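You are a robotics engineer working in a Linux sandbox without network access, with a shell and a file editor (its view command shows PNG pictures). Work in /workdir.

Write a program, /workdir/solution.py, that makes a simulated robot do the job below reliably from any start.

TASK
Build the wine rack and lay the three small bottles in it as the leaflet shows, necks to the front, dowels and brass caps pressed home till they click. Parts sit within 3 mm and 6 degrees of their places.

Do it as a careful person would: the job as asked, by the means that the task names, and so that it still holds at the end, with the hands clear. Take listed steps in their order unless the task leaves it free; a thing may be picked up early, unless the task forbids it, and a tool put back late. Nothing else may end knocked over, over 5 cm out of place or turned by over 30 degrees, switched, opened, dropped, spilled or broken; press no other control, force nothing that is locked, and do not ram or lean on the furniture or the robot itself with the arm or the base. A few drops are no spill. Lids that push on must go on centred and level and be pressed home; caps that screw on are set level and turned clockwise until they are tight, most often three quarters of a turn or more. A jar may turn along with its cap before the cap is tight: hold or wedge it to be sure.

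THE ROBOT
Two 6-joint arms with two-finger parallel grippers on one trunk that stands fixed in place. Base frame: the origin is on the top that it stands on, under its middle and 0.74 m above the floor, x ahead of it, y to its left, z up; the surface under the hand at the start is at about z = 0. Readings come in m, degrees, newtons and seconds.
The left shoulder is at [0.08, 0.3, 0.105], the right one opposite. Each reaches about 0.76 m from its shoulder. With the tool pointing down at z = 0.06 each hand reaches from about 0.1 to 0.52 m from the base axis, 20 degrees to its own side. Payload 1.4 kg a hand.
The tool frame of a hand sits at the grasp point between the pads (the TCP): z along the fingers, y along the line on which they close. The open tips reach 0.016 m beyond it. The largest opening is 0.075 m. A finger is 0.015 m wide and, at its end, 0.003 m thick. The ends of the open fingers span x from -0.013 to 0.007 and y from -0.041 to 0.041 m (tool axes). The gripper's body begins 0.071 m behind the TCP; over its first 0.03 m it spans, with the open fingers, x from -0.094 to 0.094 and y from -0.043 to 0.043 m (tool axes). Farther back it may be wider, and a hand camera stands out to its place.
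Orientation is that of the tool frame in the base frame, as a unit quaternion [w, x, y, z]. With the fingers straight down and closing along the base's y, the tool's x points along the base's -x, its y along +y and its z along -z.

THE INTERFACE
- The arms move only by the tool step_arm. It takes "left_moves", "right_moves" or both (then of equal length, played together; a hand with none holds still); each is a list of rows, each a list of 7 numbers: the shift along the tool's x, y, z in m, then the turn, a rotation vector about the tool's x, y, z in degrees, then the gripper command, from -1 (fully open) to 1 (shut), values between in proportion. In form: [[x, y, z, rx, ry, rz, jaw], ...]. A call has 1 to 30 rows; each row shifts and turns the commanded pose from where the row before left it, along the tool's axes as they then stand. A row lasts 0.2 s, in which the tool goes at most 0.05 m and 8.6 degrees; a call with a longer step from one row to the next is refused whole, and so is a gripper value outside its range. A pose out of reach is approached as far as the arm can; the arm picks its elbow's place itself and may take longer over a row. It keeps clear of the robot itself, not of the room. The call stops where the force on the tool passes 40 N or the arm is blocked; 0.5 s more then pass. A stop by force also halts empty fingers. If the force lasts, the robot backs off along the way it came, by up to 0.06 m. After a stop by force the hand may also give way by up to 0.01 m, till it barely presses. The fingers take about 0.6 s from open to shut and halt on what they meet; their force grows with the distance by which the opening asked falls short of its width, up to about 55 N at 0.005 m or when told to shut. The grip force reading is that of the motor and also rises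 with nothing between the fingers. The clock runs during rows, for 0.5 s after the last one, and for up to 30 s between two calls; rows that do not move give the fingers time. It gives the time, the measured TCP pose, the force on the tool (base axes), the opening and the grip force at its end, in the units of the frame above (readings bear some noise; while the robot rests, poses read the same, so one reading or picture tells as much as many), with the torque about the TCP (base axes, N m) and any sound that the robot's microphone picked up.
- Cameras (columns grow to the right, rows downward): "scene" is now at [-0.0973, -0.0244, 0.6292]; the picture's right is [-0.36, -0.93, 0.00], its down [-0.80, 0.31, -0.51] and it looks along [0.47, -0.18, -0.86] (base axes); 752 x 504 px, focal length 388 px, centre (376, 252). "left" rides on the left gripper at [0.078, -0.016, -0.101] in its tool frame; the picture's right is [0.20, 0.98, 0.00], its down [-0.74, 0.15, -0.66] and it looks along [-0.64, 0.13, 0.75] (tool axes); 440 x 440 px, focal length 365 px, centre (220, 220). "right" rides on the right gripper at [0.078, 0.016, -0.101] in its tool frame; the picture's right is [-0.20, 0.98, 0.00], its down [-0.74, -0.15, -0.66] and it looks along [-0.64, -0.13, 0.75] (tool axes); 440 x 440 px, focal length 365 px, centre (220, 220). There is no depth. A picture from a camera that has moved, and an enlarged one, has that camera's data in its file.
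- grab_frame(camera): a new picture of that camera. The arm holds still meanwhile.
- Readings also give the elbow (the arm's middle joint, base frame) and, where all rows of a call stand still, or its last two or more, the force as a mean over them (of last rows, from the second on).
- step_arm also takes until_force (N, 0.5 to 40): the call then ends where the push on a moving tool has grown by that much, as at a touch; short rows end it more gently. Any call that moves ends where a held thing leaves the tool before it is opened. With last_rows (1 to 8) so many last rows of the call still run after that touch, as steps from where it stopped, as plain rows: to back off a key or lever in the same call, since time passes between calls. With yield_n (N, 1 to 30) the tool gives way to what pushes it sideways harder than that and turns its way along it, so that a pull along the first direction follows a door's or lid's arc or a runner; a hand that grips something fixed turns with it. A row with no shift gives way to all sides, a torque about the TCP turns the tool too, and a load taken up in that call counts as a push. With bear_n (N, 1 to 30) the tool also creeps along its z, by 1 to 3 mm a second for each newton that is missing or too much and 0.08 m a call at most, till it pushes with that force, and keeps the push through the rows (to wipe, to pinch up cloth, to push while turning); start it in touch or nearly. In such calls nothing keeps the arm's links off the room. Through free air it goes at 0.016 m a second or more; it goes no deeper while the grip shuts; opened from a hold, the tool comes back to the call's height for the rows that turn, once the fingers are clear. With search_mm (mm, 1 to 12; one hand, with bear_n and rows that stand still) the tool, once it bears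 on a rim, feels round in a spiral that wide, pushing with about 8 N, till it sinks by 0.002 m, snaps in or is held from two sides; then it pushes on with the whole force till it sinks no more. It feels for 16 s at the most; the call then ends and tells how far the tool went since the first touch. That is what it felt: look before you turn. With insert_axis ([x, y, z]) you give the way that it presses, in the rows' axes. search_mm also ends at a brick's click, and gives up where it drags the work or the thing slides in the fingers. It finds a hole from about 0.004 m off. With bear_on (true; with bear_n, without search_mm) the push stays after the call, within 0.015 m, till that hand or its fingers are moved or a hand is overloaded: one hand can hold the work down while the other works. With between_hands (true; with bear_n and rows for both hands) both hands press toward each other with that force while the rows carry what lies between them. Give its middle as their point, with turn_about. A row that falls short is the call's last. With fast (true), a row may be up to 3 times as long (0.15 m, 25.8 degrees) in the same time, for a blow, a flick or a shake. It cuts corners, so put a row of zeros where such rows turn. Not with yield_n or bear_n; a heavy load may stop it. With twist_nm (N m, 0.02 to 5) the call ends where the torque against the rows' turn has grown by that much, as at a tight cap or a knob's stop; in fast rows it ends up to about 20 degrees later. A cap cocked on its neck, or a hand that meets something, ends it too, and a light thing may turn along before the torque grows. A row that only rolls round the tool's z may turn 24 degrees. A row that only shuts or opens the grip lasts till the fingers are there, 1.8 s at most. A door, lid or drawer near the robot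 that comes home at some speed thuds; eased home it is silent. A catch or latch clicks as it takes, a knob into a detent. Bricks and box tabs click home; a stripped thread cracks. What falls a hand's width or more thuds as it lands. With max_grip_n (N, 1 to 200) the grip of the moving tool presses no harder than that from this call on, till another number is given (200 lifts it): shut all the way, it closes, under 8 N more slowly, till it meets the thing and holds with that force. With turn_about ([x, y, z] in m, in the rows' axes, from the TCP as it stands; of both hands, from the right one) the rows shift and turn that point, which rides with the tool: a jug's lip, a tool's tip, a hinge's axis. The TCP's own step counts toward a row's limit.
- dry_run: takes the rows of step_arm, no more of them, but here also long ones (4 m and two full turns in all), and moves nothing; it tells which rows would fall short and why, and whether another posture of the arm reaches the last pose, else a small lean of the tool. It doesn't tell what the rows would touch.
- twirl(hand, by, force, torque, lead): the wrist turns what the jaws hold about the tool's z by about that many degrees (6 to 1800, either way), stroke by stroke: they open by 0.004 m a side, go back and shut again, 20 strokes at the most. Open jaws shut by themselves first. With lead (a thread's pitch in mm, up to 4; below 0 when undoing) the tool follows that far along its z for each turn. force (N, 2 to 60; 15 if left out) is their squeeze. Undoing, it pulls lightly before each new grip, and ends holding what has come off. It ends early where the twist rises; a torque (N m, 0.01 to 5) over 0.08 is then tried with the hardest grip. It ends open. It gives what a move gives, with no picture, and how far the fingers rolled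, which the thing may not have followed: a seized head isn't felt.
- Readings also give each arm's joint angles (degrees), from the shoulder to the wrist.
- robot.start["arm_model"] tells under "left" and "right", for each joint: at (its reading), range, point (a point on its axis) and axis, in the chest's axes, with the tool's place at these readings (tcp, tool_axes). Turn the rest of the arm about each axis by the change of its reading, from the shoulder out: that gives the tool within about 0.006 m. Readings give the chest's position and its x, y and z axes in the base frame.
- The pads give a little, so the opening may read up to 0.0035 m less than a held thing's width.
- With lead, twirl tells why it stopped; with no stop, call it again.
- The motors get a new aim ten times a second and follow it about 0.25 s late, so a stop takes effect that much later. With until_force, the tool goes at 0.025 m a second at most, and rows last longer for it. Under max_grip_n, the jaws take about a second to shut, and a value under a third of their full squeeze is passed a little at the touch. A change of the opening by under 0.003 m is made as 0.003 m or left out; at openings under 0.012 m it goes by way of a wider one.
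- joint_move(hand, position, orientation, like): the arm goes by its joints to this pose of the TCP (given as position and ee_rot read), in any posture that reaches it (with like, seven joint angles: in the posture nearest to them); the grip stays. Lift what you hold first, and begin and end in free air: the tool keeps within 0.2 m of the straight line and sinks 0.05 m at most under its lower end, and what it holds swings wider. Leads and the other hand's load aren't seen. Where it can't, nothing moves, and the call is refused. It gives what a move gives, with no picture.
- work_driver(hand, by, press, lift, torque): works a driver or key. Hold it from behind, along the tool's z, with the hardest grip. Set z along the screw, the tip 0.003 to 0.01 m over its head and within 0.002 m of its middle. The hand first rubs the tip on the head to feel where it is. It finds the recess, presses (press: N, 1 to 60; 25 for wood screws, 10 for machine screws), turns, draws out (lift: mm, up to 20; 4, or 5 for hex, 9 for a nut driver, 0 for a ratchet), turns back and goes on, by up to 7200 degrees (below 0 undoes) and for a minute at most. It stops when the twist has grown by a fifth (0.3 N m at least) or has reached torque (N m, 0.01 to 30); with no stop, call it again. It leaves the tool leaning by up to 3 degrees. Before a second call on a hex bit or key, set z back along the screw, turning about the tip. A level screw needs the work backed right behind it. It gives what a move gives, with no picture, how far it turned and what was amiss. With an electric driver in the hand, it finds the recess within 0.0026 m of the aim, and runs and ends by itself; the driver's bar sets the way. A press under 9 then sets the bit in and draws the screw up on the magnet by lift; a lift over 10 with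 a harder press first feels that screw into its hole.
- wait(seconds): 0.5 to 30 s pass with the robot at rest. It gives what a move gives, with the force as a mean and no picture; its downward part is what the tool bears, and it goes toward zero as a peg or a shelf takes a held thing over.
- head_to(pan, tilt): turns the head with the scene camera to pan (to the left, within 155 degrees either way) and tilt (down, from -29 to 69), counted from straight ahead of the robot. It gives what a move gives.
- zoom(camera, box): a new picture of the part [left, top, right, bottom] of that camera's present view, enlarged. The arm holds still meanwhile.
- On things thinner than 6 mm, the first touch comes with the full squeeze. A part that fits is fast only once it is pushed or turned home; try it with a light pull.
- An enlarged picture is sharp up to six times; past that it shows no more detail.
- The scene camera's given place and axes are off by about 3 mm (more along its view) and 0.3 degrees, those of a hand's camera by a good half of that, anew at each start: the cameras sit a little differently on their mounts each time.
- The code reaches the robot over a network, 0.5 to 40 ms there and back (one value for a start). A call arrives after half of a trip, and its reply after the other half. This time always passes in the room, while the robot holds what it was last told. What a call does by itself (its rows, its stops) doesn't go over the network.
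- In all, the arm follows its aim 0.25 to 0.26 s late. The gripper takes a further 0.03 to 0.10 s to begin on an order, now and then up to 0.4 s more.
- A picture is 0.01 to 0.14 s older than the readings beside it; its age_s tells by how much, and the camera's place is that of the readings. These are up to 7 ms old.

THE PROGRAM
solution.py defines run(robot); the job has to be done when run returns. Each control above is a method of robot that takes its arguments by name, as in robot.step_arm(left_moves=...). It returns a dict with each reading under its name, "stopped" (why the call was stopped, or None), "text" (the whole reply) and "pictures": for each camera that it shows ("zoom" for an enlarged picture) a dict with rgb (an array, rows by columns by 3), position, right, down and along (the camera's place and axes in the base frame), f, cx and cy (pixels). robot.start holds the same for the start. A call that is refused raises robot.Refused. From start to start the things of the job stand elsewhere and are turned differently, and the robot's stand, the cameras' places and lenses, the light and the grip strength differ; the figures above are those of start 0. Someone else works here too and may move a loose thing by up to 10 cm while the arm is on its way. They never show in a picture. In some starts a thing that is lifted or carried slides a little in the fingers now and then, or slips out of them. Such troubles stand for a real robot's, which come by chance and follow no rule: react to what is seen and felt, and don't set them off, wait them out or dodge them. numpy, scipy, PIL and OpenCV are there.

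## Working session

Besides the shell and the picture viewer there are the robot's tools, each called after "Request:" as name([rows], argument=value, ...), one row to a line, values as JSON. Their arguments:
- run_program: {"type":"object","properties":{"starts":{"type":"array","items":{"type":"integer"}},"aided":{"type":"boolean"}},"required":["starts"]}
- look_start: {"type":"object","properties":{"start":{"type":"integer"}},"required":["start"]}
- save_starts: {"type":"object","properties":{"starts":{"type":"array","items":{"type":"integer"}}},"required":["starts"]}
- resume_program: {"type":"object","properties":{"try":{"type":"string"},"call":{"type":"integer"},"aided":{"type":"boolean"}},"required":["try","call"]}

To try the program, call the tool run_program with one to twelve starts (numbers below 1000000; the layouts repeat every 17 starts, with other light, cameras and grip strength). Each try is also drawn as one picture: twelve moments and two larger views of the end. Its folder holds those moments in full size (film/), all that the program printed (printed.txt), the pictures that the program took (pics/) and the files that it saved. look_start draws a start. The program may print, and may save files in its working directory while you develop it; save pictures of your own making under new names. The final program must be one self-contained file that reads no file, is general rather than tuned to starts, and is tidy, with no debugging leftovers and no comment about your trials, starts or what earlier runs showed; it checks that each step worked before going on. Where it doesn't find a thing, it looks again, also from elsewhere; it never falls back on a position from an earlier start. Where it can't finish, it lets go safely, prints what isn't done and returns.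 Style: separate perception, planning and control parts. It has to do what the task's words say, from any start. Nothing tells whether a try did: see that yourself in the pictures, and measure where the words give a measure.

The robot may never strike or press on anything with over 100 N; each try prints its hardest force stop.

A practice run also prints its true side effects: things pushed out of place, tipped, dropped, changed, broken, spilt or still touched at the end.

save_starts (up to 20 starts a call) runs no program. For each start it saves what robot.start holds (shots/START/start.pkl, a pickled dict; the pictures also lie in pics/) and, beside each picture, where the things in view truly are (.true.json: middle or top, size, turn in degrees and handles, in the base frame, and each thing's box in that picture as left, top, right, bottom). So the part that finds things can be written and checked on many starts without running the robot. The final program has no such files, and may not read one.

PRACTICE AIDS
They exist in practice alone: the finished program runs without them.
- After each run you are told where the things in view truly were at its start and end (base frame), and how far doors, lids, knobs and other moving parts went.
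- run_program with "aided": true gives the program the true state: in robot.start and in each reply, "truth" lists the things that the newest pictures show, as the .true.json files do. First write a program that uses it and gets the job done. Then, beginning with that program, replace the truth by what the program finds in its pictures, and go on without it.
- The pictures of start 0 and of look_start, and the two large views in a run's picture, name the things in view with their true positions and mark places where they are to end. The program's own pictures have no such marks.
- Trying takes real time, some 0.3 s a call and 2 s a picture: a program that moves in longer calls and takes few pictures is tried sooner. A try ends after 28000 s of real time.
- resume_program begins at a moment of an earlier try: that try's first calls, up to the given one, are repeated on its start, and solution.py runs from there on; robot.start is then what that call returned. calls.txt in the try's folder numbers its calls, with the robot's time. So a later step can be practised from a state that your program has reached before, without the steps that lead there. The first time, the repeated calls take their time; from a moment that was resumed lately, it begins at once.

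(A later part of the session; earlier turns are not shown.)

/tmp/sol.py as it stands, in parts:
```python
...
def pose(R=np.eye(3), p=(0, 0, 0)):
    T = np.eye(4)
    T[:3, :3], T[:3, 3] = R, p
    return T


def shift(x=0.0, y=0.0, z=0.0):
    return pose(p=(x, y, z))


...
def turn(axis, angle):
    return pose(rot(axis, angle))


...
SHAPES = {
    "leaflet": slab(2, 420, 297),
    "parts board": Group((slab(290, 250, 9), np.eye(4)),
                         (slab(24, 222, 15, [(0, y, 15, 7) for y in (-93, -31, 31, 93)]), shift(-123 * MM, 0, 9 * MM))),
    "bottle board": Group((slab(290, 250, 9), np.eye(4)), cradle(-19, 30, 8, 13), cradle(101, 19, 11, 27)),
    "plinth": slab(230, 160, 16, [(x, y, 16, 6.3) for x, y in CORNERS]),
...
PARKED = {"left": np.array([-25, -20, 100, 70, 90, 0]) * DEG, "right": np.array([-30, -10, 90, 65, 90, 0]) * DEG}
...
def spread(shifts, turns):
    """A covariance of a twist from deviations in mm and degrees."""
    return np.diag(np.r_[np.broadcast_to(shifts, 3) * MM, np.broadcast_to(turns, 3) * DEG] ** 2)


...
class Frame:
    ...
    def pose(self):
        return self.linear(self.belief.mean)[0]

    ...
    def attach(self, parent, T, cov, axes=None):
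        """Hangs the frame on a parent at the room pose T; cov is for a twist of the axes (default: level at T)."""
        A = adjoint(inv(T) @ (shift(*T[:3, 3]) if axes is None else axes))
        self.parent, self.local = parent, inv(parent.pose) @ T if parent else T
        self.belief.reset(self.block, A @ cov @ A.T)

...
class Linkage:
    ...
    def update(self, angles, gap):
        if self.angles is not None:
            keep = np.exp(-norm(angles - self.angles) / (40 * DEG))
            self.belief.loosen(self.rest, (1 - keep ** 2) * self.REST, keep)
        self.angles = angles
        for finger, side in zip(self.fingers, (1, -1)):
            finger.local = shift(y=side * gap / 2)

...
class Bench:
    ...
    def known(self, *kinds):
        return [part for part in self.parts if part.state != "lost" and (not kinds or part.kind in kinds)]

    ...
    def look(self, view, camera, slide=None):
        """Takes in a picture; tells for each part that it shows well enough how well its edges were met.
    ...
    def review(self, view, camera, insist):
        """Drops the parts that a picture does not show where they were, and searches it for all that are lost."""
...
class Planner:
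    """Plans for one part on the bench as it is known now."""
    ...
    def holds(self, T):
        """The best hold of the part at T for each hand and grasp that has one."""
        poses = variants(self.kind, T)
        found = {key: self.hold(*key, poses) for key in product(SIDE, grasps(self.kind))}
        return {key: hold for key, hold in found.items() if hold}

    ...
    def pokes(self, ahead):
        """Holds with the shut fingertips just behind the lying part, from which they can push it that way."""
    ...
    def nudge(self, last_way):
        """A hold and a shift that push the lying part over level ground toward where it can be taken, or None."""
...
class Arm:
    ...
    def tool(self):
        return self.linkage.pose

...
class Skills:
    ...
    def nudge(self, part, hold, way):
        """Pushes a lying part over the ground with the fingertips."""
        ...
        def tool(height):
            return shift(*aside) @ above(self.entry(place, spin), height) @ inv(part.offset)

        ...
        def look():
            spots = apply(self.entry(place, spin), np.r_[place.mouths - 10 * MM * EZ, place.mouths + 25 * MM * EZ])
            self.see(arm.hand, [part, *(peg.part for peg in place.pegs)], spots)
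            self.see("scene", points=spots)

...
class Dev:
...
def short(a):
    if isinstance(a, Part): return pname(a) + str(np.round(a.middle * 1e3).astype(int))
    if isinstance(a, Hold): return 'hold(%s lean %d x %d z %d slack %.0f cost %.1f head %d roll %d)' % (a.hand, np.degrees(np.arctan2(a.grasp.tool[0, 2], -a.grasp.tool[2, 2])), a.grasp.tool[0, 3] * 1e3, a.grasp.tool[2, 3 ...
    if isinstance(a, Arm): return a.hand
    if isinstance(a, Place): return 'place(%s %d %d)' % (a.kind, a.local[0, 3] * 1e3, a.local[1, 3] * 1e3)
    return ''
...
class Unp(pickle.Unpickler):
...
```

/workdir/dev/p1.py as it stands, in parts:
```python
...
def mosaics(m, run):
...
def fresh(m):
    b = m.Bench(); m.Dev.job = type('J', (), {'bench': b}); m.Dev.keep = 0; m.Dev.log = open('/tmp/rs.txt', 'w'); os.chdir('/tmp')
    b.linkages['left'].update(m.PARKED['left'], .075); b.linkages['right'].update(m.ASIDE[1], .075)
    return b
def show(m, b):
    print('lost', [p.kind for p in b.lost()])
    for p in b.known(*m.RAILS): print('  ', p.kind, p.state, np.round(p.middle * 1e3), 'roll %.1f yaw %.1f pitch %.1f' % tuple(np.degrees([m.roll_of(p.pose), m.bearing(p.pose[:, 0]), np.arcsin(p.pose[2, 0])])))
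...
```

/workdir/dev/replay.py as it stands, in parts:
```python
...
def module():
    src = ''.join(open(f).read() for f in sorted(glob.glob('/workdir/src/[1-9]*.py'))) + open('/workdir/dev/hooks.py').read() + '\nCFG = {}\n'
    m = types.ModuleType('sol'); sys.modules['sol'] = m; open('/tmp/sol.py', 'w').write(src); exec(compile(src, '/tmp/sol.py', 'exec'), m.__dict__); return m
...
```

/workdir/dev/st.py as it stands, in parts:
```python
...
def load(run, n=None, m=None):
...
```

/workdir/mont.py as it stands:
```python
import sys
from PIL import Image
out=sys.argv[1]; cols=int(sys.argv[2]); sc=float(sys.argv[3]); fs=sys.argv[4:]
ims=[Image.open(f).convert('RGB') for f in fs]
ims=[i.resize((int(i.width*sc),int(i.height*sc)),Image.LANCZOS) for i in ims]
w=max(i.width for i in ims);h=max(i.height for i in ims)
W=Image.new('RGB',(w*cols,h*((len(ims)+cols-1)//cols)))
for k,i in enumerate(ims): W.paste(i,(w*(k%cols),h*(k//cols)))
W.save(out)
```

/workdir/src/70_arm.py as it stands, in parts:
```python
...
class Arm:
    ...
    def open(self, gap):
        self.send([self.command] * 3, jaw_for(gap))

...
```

View /workdir/pics/m.png

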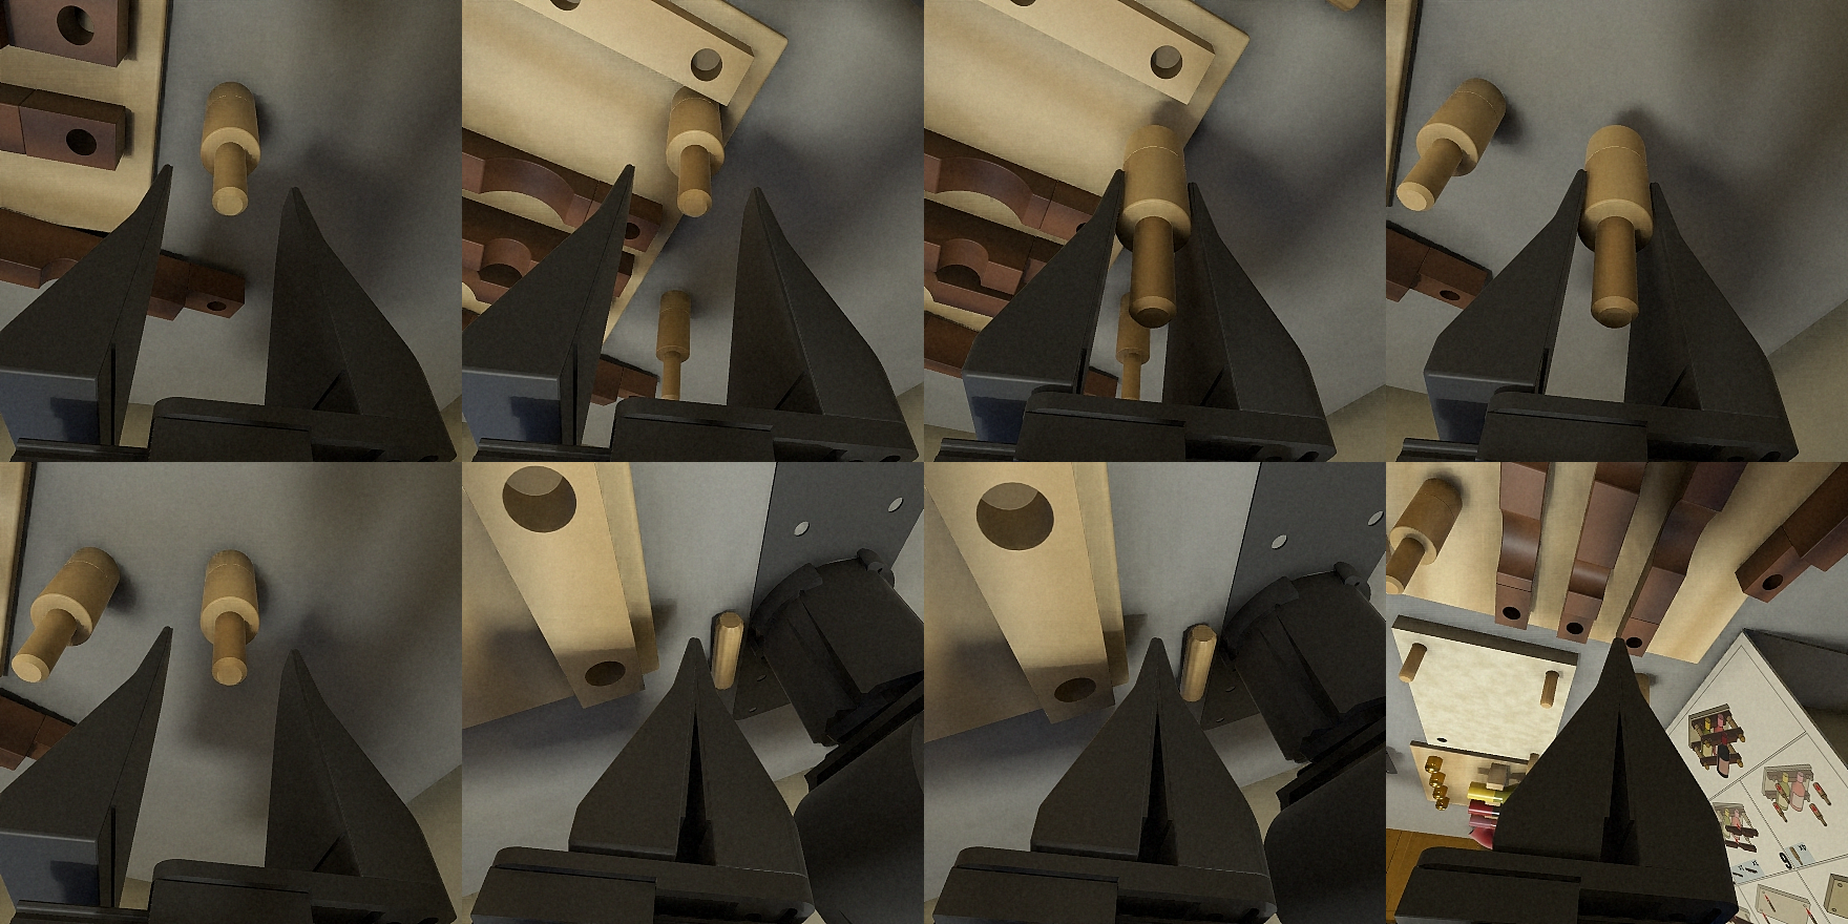

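```bash
cd /workdir/dev && cat > p3.py <<'E'
import p1,pickle,cv2,numpy as np,time
from replay import module
m=module();ms=list(p1.mosaics(m,'048_start702'))
b=p1.fresh(m);v=ms[-1][1]();b.cameras['scene'].local=v.T
b.review(v,'scene',False);b.review(v,'scene',True);p1.show(m,b);b.look(v,'scene')
for p in b.known('dowel','post'): print(p.kind,p.state,np.round(p.middle*1e3),np.round(p.pose[:3,2],2))
a=cv2.imread('/tmp/v000.jpg');cv2.imwrite('/workdir/pics/a.png',a[300:1100,0:1100])
b.linkages['right'].update(m.PARKED['right'],.075)
pickle.dump(b,open('/tmp/b702.pkl','wb'))
E
python p3.py; cat ../src/70_arm.py | sed -n 1,140p
```

```text
lost []
   low back rail loose [266. 174.  19.] roll 0.0 yaw 90.1 pitch -0.0
   low neck rail loose [314. 175.  25.] roll -0.1 yaw 90.1 pitch -0.0
   top back rail loose [363. 175.  19.] roll 0.0 yaw 90.1 pitch 0.0
   top neck rail loose [449. 258.  23.] roll 8.9 yaw 76.9 pitch -2.4
post loose [394.  -3.  41.] [-0.  0.  1.]
post loose [344. 334.  41.] [-0.  0.  1.]
post loose [315. 395.  41.] [-0.  0.  1.]
post loose [216. 143.  50.] [-0.  0.  1.]
dowel loose [ 310. -193.   31.] [-0. -0.  1.]
dowel loose [186.  -6.  32.] [-0. -0.  1.]
dowel loose [306.  -4.  31.] [-0. -0.  1.]
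dowel loose [ 341. -427.   15.] [ 1. -0.  0.]
# ======================================================================================
# Control: one arm, with its joints' friction and play made up for
# ======================================================================================

class Missed(Exception):
    """A step did not go as it should have."""


def eased(count):
    """Shares of a way for count rows, gentle at both ends."""
    speed = np.minimum(np.minimum(np.arange(count) + 0.6, np.arange(count)[::-1] + 0.4), 2.6)
    return np.cumsum(speed) / speed.sum()


def jaw_for(gap):
    return float(np.clip(1 - 2 * gap / FULL_GAP, -1, 1))


class Arm:
    """Moves one arm through link angles; the command leads each joint by what its friction and play take."""
    STIFFNESS = np.array([80, 80, 80, 10, 10, 10])
    PLAY = np.array([0.2, 0.04, 0.04, 0.06, 0.1, 0.1]) * DEG
    STRAIN = np.array([1, 1, 1, 1.5, 1.5, 1.5]) * DEG
    SLACK = np.array([0.08, 0.08, 0.08, 0.12, 0.12, 0.15]) * DEG

    def __init__(self, robot, hand, linkage):
        self.robot, self.hand, self.linkage = robot, hand, linkage
        self.jaw, self.squeeze, self.clicked = -1.0, 200, False
        self.load, self.width, self.weight = None, 0.0, 0.0
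        self.bias, self.way = np.zeros(6), np.zeros(6)
        self.stiction = np.array([0.47, 0.55, 0.55, 0.5, 0.62, 0.7]) * DEG
        self.read(robot.start)
        self.command, self.anchored = self.motors.copy(), False

    @property
    def angles(self):
        return self.linkage.angles

    @property
    def tool(self):
        return self.linkage.pose

    @property
    def parked(self):
        return np.abs(self.angles - PARKED[self.hand]).max() < 5 * DEG

    def read(self, reply, before=None):
        w, *xyz = reply[self.hand + "_ee_rot"]
        self.gap, self.motors = reply[self.hand + "_finger_gap"], np.delete(reply[self.hand + "_joint angles"], 2) * DEG
        self.clicked |= any(line.startswith("heard") and ("snap" in line or "click" in line)
                            for line in reply["text"].splitlines())
        self.sense(pose(Rotation.from_quat([*xyz, w]).as_matrix(), reply[self.hand + "_position"]), before)

    def sense(self, reading, before=None):
        """Takes the joints from a reading of the tool's pose; within their play the links stay where they were."""
        angles = inverse(self.hand, reading)
        self.reading, self.motors = reading, self.motors if angles is None else angles
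        before = next(a for a in (before, self.angles, self.motors) if a is not None)
        self.linkage.update(np.clip(before, self.motors - self.PLAY, self.motors + self.PLAY), self.gap)

    def effects(self, points, angles):
        """How points that ride with the tool (three rows each) and then its turn follow the joints."""
        T, joints, axes = forward(self.hand, angles)
        return np.concatenate([np.cross(axes, p - joints).T for p in apply(T, points)] + [axes.T])

    def give(self, point, wrench, angles):
        """How far the commands must lead the joints for a force at a point of the tool and a torque (room axes)."""
        return self.effects([point], angles).T @ wrench / self.STIFFNESS

    def lags(self, angles):
        """How far the commands lead the motors to carry the load, and how much farther to move them."""
        droop = self.give(np.zeros(3), self.weight * np.eye(6)[2], angles)
        borne = np.abs(weight_torques(self.hand, angles) / self.STIFFNESS - droop)
        return self.bias + droop, self.stiction + 0.12 * borne

    def strain(self):
        """How far the joints are behind their commands beyond what friction explains, in shares of STRAIN."""
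        droop, friction = self.lags(self.angles)
        return ((np.abs(self.command - self.motors - droop) - friction) / self.STRAIN).max()

    def anchor(self):
        """Sets the robot's own commanded pose, which the rows build on, to the one kept here."""
        T = forward(self.hand, self.command)[0]
        *xyz, w = Rotation.from_matrix(T[:3, :3]).as_quat()
        try:
            self.read(self.robot.joint_move(hand=self.hand, position=T[:3, 3].tolist(), orientation=[w, *xyz],
                                            like=np.insert(self.command / DEG, 2, 0).tolist()))
            self.anchored = True
        except self.robot.Refused:
            self.anchored = False

    def send(self, commands, jaws=None, before=None):
        """Plays joint commands as rows."""
        if not self.anchored:
            self.anchor()
        rows, last = [], self.command
        for command, jaw in zip(commands, np.broadcast_to(self.jaw if jaws is None else jaws, len(commands))):
            command = np.clip(command, JOINT_LOW - DEG, JOINT_HIGH + DEG)
            for count in range(1, 200):
                poses = [forward(self.hand, last + (command - last) * k / count)[0] for k in range(count + 1)]
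                steps = np.array([untwist(inv(A) @ B) for A, B in zip(poses, poses[1:])])
                if norm(steps[:, :3]).max() < 0.049 and norm(steps[:, 3:]).max() < 8.5 * DEG:
                    break
            rows += [([*step[:3], *step[3:] / DEG, float(jaw)], last + (command - last) * (k + 1) / count)
                     for k, step in enumerate(steps)]
            last = command
        for first in range(0, len(rows), 30):
            batch = rows[first:first + 30]
            reply = self.robot.step_arm(**{self.hand + "_moves": [row for row, _ in batch]}, max_grip_n=self.squeeze)
            self.command, self.jaw = batch[-1][1], batch[-1][0][6]
            self.read(reply, before)
            if reply["stopped"] or "out of reach" in reply["text"]:
                self.command, self.anchored = self.motors + self.lags(self.angles)[0], False
                self.way = np.zeros(6)
                self.linkage.barred += [self.reading] * ("would meet" in reply["text"])
                raise Missed(reply["stopped"] or "the arm fell short")

    def lead(self, path):
        """The commands that take the links along a path of angles; a joint that creeps on keeps its lead."""
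        commands, command, links = [], self.command.copy(), self.angles.copy()
        span, (droop, friction) = np.abs(np.array(path) - links).max(0), self.lags(links)
        taut = (span < 4 * DEG) & (self.way * (command - self.motors - droop) > friction - 0.5 * DEG)
        for target in path:
            error, (droop, friction) = target - links, self.lags(target)
            onward = error * self.way > 0
            moving = (np.abs(error) > self.SLACK) | onward
            self.way = np.where(moving, np.sign(error), self.way)
            fresh = target + droop + self.way * (friction + self.PLAY - 0.08 * DEG * (span < 0.8 * DEG))
            command = np.where(onward & taut, command + error, np.where(moving, fresh, command))
            links = np.where(moving, target, links)
            commands.append(command)
        return commands

    def follow(self, path, free=True):
        """Follows a path of link angles; in free air the joints that moved show their lag."""
        start, motors, commands = self.angles, self.motors, self.lead(path)
        self.send(commands + commands[-1:], before=path[-5] if len(path) > 5 else start)
        if free:
            droop, friction = self.lags(self.angles)
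            if np.abs(self.command - self.motors - droop - self.way * friction).max() > 1.2 * DEG:
```

View /workdir/pics/a.png

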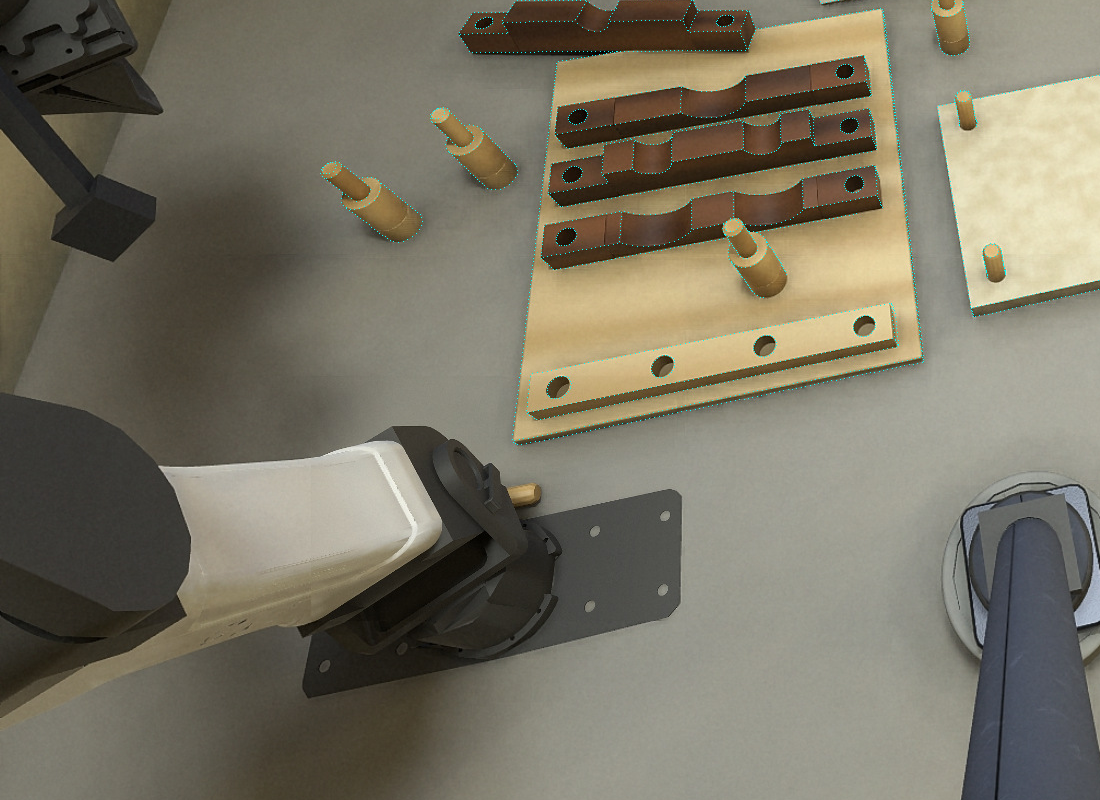

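```bash
cd /workdir && P=runs/048_start702/pics; python mont.py pics/m.png 4 0.7 $P/221_zoom.png $P/300_zoom.png $P/317_zoom.png $P/397_zoom.png; cd dev; cat > p4.py <<'E'
import pickle,numpy as np,time,collections,sys
from replay import module
m=module();b=m.Unp(open('/tmp/b702.pkl','rb')).load()
for p in b.parts: p.shape=m.SHAPES[p.kind]
np.set_printoptions(precision=1,suppress=True,linewidth=200)
part=[p for p in b.known('dowel') if p.toppled][0]
T=m.shift(.111,.307-.024,.006)@m.turn(m.EX,-np.pi/2)
part.attach(None,T,m.spread(1,1));print(m.short(part))
pl=m.Planner(b,part)
print('holds',pl.holds(part.pose))
for ahead in (m.EY,-m.EY,m.EX):
    t=time.time();ps=list(pl.pokes(ahead));print(ahead,len(ps),time.time()-t,[ (m.short(h),h.tool[:3,2].round(2)) for h in sorted(ps,key=lambda h:h.cost)[:3]])
for dy in range(-160,200,20):
    print(dy,len(pl.holds(m.shift(y=dy*1e-3)@T)),end='; ')
print(pl.nudge(np.zeros(3)))
E
python p4.py
```

```text
Traceback (most recent call last):
  File "/workdir/dev/p4.py", line 8, in <module>
    part.attach(None,T,m.spread(1,1));print(m.short(part))
                                            ~~~~~~~^^^^^^
  File "/tmp/sol.py", line 2849, in short
    if isinstance(a, Part): return pname(a) + str(np.round(a.middle * 1e3).astype(int))
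                                   ~~~~~^^^
  File "/tmp/sol.py", line 2847, in pname
    def pname(p): return p.kind.replace(' rail', '').replace(' ', '_') + (str([q for q in Dev.job.bench.parts if q.kind == p.kind].index(p)) if p.kind in ('dowel', 'post', 'cap') else '')
                                                                                          ^^^^^^^^^^^^^
AttributeError: 'NoneType' object has no attribute 'bench'
```

View /workdir/pics/m.png

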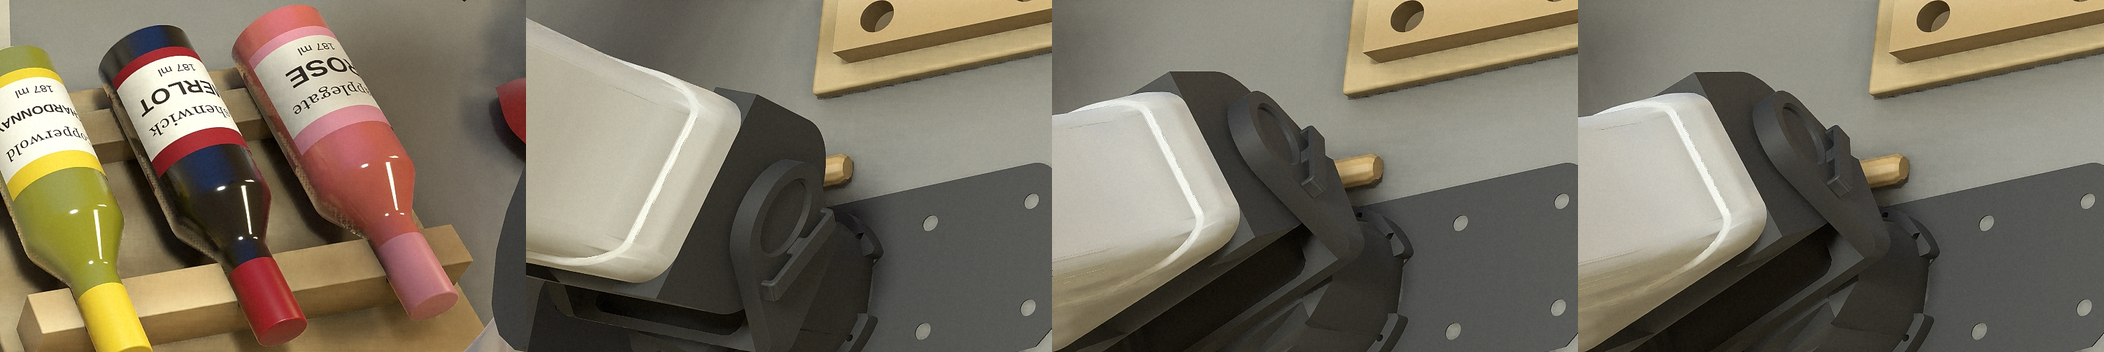

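```bash
cd /workdir/dev && sed -i "s/^for p in b.parts: p.shape/m.Dev.job=type('J',(),{'bench':b})\nfor p in b.parts: p.shape/" p4.py && python p4.py
```

```text
dowel3[111 307   6]
holds {}
[0. 1. 0.] 0 3.5729639530181885 []
[-0. -1. -0.] 9 3.844235897064209 [('hold(left lean -120 x 6 z 142 slack 0 cost 7.4 head -81 roll -23)', array([-0.5,  0.3, -0.8])), ('hold(left lean -120 x 4 z 142 slack 0 cost 9.6 head -81 roll -23)', array([-0.5,  0.3, -0.8])), ('hold(left lean -135 x 0 z 145 slack 0 cost 10.8 head -45 roll 0)', array([-0.4,  0.4, -0.8]))]
[1. 0. 0.] 0 2.7498161792755127 []
-160 43; -140 20; -120 8; -100 2; -80 0; -60 0; -40 0; -20 0; 0 0; 20 0; 40 0; 60 0; 80 0; 100 2; 120 12; 140 14; 160 6; 180 0; (<sol.Hold object at 0x7f8a94c17550>, array([-0., -0.,  0.]))
```

```bash
cd /workdir/dev && cat > p5.py <<'E'
import pickle,numpy as np,time,collections,sys
from replay import module
m=module();b=m.Unp(open('/tmp/b702.pkl','rb')).load()
m.Dev.job=type('J',(),{'bench':b})
for p in b.parts: p.shape=m.SHAPES[p.kind]
np.set_printoptions(precision=2,suppress=True,linewidth=200)
part=[p for p in b.known('dowel') if p.toppled][0]
cases=[(108,307,0),(105,307,0),(108,300,0),(108,314,0),(111,307,5),(111,307,-5),(108,290,0),(108,275,0),(108,325,0),(114,307,0)][int(sys.argv[1])::2]
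for x,y,a in cases:
    T=m.shift(x*1e-3,y*1e-3,.006)@m.turn(m.EZ,np.radians(a))@m.shift(y=-.024)@m.turn(m.EX,-np.pi/2)
    part.attach(None,T,m.spread(1,1));t=time.time();pl=m.Planner(b,part)
    for last in (np.zeros(3),m.EY):
        r=pl.nudge(last);print(x,y,a,last,r and (m.short(r[0]),r[0].tool[:3,2],r[1]*1e3),'%.0fs'%(time.time()-t));sys.stdout.flush()
        if not r: break
E
(python p5.py 0 > /tmp/o0.txt 2>&1 & python p5.py 1 > /tmp/o1.txt 2>&1; wait); cat /tmp/o0.txt /tmp/o1.txt; grep -n 'ARM_PLATES' ../src/*
```

```text
108 307 0 [0. 0. 0.] None 12s
108 300 0 [0. 0. 0.] None 12s
111 307 5 [0. 0. 0.] None 13s
108 290 0 [0. 0. 0.] None 13s
108 325 0 [0. 0. 0.] ('hold(left lean -120 x 6 z 142 slack 0 cost 6.2 head -81 roll -23)', array([-0.51,  0.29, -0.81]), array([ -0., -20.,   0.])) 17s
108 325 0 [0. 1. 0.] ('hold(left lean -120 x 6 z 142 slack 0 cost 6.2 head -81 roll -23)', array([-0.51,  0.29, -0.81]), array([ -0., -20.,   0.])) 34s
105 307 0 [0. 0. 0.] None 11s
108 314 0 [0. 0. 0.] ('hold(left lean -120 x 6 z 142 slack 0 cost 7.9 head -81 roll -23)', array([-0.51,  0.29, -0.81]), array([ -0., -20.,   0.])) 12s
108 314 0 [0. 1. 0.] ('hold(left lean -120 x 6 z 142 slack 0 cost 7.9 head -81 roll -23)', array([-0.51,  0.29, -0.81]), array([ -0., -20.,   0.])) 24s
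111 307 -5 [0. 0. 0.] ('hold(left lean -115 x 6 z 136 slack 0 cost 4.3 head -81 roll -23)', array([-0.51,  0.29, -0.81]), array([ -1.74, -19.92,   0.  ])) 13s
111 307 -5 [0. 1. 0.] ('hold(left lean -115 x 6 z 136 slack 0 cost 4.3 head -81 roll -23)', array([-0.51,  0.29, -0.81]), array([ -1.74, -19.92,   0.  ])) 27s
108 275 0 [0. 0. 0.] None 14s
114 307 0 [0. 0. 0.] ('hold(left lean -120 x 6 z 142 slack 0 cost 5.2 head -81 roll -23)', array([-0.51,  0.29, -0.81]), array([ -0., -20.,   0.])) 14s
114 307 0 [0. 1. 0.] ('hold(left lean -120 x 6 z 142 slack 0 cost 5.2 head -81 roll -23)', array([-0.51,  0.29, -0.81]), array([ -0., -20.,   0.])) 29s
../src/20_models.py:129:ARM_PLATES = Shape(np.array([[(24, y - 100, 0), (96, y + 100, 20)] for y in (300, -300)]) * MM)
../src/60_plan.py:69:        pieces += chain(self.pieces(Shape(cylinders=[(0.05, 0, 0.9)]), np.eye(4)), self.pieces(ARM_PLATES, np.eye(4)))
```

```bash
cd /workdir && cmp solution.py dev/final047.py && echo same && python -m py_compile solution.py && wc -l solution.py && grep -nE "open\(|pickle|truth|imwrite|\.save\(|np\.load" solution.py; cat dev/m47.py | head -60; ls -d */ | head -80
```

```text
same
2820 solution.py
2192:    def open(self, gap):
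2230:            arm.open(gap)
2313:            arm.open(hold.opening)
2349:        arm.open(opening)
import numpy as np
D = {
683: ((291,-153,-92), [(227,-245),(349,-250),(354,-60),(235,-54)], [(351,-155,88),(232,-150,-92),(351,-156,-92),(231,-150,-92)], [(290,-153,-93),(293,-116,-93),(291,-190,-93)]),
684: ((297,-207,-86), [(229,-117),(364,-297),(244,-306),(349,-108)], [(356,-202,-86),(237,-212,-86),(357,-203,-86),(237,-211,-86)], [(297,-207,-86),(295,-170,-86),(301,-244,-86)]),
685: ((246,-99,-89), [(308,-193),(187,-194),(183,-5),(303,-3)], [(306,-98,-89),(185,-99,-89),(306,-98,-88),(185,-100,-89)], [(246,-99,-89),(245,-61,-89),(247,-135,-89)]),
686: ((293,-150,89), [(231,-244),(353,-246),(235,-54),(353,-56)], [(353,-151,-90),(233,-149,-91),(353,-151,-90),(234,-149,-91)], [(294,-150,-91),(293,-113,-91),(293,-187,-91)]),
687: ((307,-160,-91), [(246,-254),(365,-257),(249,-64),(369,-67)], [(367,-162,-91),(247,-159,-91),(367,-162,-91),(247,-159,89)], [(305,-160,-91),(310,-124,-92),(308,-198,-91)]),
688: ((290,-148,-89), [(352,-243),(229,-53),(231,-243),(347,-52)], [(350,-148,-89),(230,-148,-89),(350,-148,-88),(230,-148,-89)], [(290,-148,-90),(288,-111,-90),(290,-185,-90)]),
689: ((293,-198,91), [(234,-293),(232,-103),(355,-292),(352,-102)], [(353,-197,-90),(233,-198,-89),(353,-196,-89),(234,-198,-89)], [(294,-197,-89),(294,-160,-90),(294,-234,-90)]),
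690: ((287,-143,85), [(218,-232),(339,-243),(235,-43),(355,-54)], [(346,-149,-95),(227,-138,-95),(347,-148,-95),(226,-137,-95)], [(288,-143,-95),(291,-107,-95),(284,-180,-95)]),
691: ((295,-151,-90), [(235,-246),(236,-57),(357,-246),(354,-56)], [(356,-151,-90),(235,-151,-90),(356,-151,-89),(235,-152,-90)], [(295,-152,-90),(296,-114,-90),(296,-188,-90)]),
692: ((236,-148,89), [(174,-243),(294,-244),(178,-53),(296,-54)], [(295,-149,-91),(176,-148,-91),(295,-149,-91),(176,-147,89)], [(236,-148,-91),(237,-112,-91),(236,-186,-91)]),
693: ((294,-150,-92), [(231,-243),(353,-246),(236,-53),(356,-56)], [(354,-151,-91),(234,-148,-92),(354,-151,-91),(234,-148,-92)], [(293,-150,-92),(295,-113,-92),(294,-187,-92)]),
694: ((296,-150,90), [(236,-245),(357,-246),(236,-55),(355,-55)], [(356,-150,-90),(236,-150,-90),(356,-151,-90),(236,-150,-90)], [(296,-150,-91),(296,-113,-90),(295,-187,-90)]),
}
for s,(p,posts,rails,bs) in D.items():
    a=(p[2]+180)%180-180 if p[2]>0 else p[2]
    r=np.radians(a); u=np.array([np.cos(r),np.sin(r)]); v=np.array([-u[1],u[0]]); c=np.array(p[:2])
    loc=lambda q: np.array([(np.array(q[:2])-c)@u,(np.array(q[:2])-c)@v])
    ep=[np.linalg.norm(abs(loc(q))-(95,60)) for q in posts]
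    er=[np.linalg.norm(loc(q)-(0,y)) for q,y in zip(rails,(60,-60,60,-60))]
    eb=[np.linalg.norm(loc(q)-(x,0)) for q,x in zip(bs,(0,-37,37))]
    ang=[abs((q[2]-a+90)%180-90) for q in rails+bs]
    print(s,'posts/caps %.1f rails %.1f bottles %.1f angle %d'%(max(ep),max(er),max(eb),max(ang)), np.round(eb,1))
__pycache__/
dev/
pics/
runs/
shots/
src/
src_bak10/
src_bak11/
src_bak12/
src_bak13/
src_bak14/
src_bak15/
src_bak16/
src_bak17/
src_bak18/
src_bak19/
src_bak20/
src_bak21/
src_bak6/
src_bak7/
src_bak8/
src_bak9/
start0/
```

```bash
cd /workdir && ls runs | tail -30; d=$(ls -d runs/*048* | head -1); echo $d; ls $d | head -30; f=$(find runs/*048* -maxdepth 2 -type f | grep -v png | head -20); echo "$f"; python dev/m47.py
```

```text
044_start679
044_start680
044_start681
044_start682
045_start673
046_start673
047_start683
047_start684
047_start685
047_start686
047_start687
047_start688
047_start689
047_start690
047_start691
047_start692
047_start693
047_start694
048_start695
048_start696
048_start697
048_start698
048_start699
048_start700
048_start701
048_start702
048_start703
048_start704
048_start705
048_start706
runs/048_start695
calls.txt
film
film.png
pics
printed.txt
solution.py
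runs/048_start695/calls.txt
runs/048_start695/solution.py
runs/048_start695/printed.txt
runs/048_start695/pics/222_right.json
runs/048_start695/pics/624_zoom.json
runs/048_start695/pics/458_zoom.json
runs/048_start695/pics/196_zoom.json
runs/048_start695/pics/696_zoom.json
runs/048_start695/pics/403_right.json
runs/048_start695/pics/106_zoom.json
runs/048_start695/pics/283_right.json
runs/048_start695/pics/295_right.json
runs/048_start695/pics/350_right.json
runs/048_start695/pics/593_right.json
runs/048_start695/pics/305_right.json
runs/048_start695/pics/513_right.json
runs/048_start695/pics/012_zoom.json
runs/048_start695/pics/455_left.json
runs/048_start695/pics/677_zoom.json
runs/048_start695/pics/470_left.json
683 posts/caps 2.1 rails 1.3 bottles 1.3 angle 1 [1.  0.7 1.3]
684 posts/caps 1.6 rails 1.2 bottles 1.4 angle 0 [0.  0.6 1.4]
685 posts/caps 1.4 rails 1.5 bottles 1.1 angle 1 [0.  1.1 1.1]
686 posts/caps 1.7 rails 1.0 bottles 1.0 angle 1 [1.  0.6 0.6]
687 posts/caps 1.0 rails 1.0 bottles 2.6 angle 1 [2.  2.6 1.9]
688 posts/caps 1.3 rails 1.0 bottles 1.4 angle 1 [0.  1.4 0.6]
689 posts/caps 1.2 rails 1.4 bottles 1.9 angle 1 [1.4 1.9 1.1]
690 posts/caps 1.0 rails 1.5 bottles 1.2 angle 0 [1.  1.2 0.3]
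691 posts/caps 2.0 rails 1.0 bottles 1.0 angle 1 [1. 1. 1.]
692 posts/caps 1.6 rails 1.0 bottles 1.2 angle 0 [0.  1.1 1.2]
693 posts/caps 2.6 rails 1.1 bottles 1.3 angle 1 [1.  0.3 1.3]
694 posts/caps 1.4 rails 1.0 bottles 1.0 angle 1 [0. 0. 1.]
```

```bash
cd /workdir && for s in 695 701 702; do echo == $s; tail -12 runs/048_start$s/printed.txt | cut -c1-260; ls runs/048_start$s/film; done; for s in $(seq 695 706); do cmp runs/048_start$s/solution.py solution.py; done; for s in $(seq 683 694); do cmp runs/047_start$s/solution.py solution.py; done; echo compared
```

```text
== 695
Trouble: the dowel is not where it was.
The rack is built and the three bottles lie in it.
00_0s.png
01_57s.png
02_80s.png
03_116s.png
04_165s.png
05_230s.png
06_288s.png
07_397s.png
08_547s.png
09_715s.png
10_795s.png
11_881s.png
== 701
The rack is built and the three bottles lie in it.
00_0s.png
01_62s.png
02_85s.png
03_125s.png
04_176s.png
05_220s.png
06_303s.png
07_376s.png
08_517s.png
09_709s.png
10_787s.png
11_869s.png
== 702
Not done: a chardonnay is not in its place.
Not done: a post is not in its place.
Not done: a post is not in its place.
Not done: a post is not in its place.
Not done: a post is not in its place.
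Not done: a top back rail is not in its place.
Not done: a top neck rail is not in its place.
Not done: a cap is not in its place.
Not done: a cap is not in its place.
Not done: a cap is not in its place.
Not done: a cap is not in its place.
Not done: a merlot is not in its place.
00_0s.png
01_47s.png
02_72s.png
03_109s.png
04_138s.png
05_175s.png
06_217s.png
07_275s.png
08_326s.png
09_453s.png
10_504s.png
11_583s.png
compared
```

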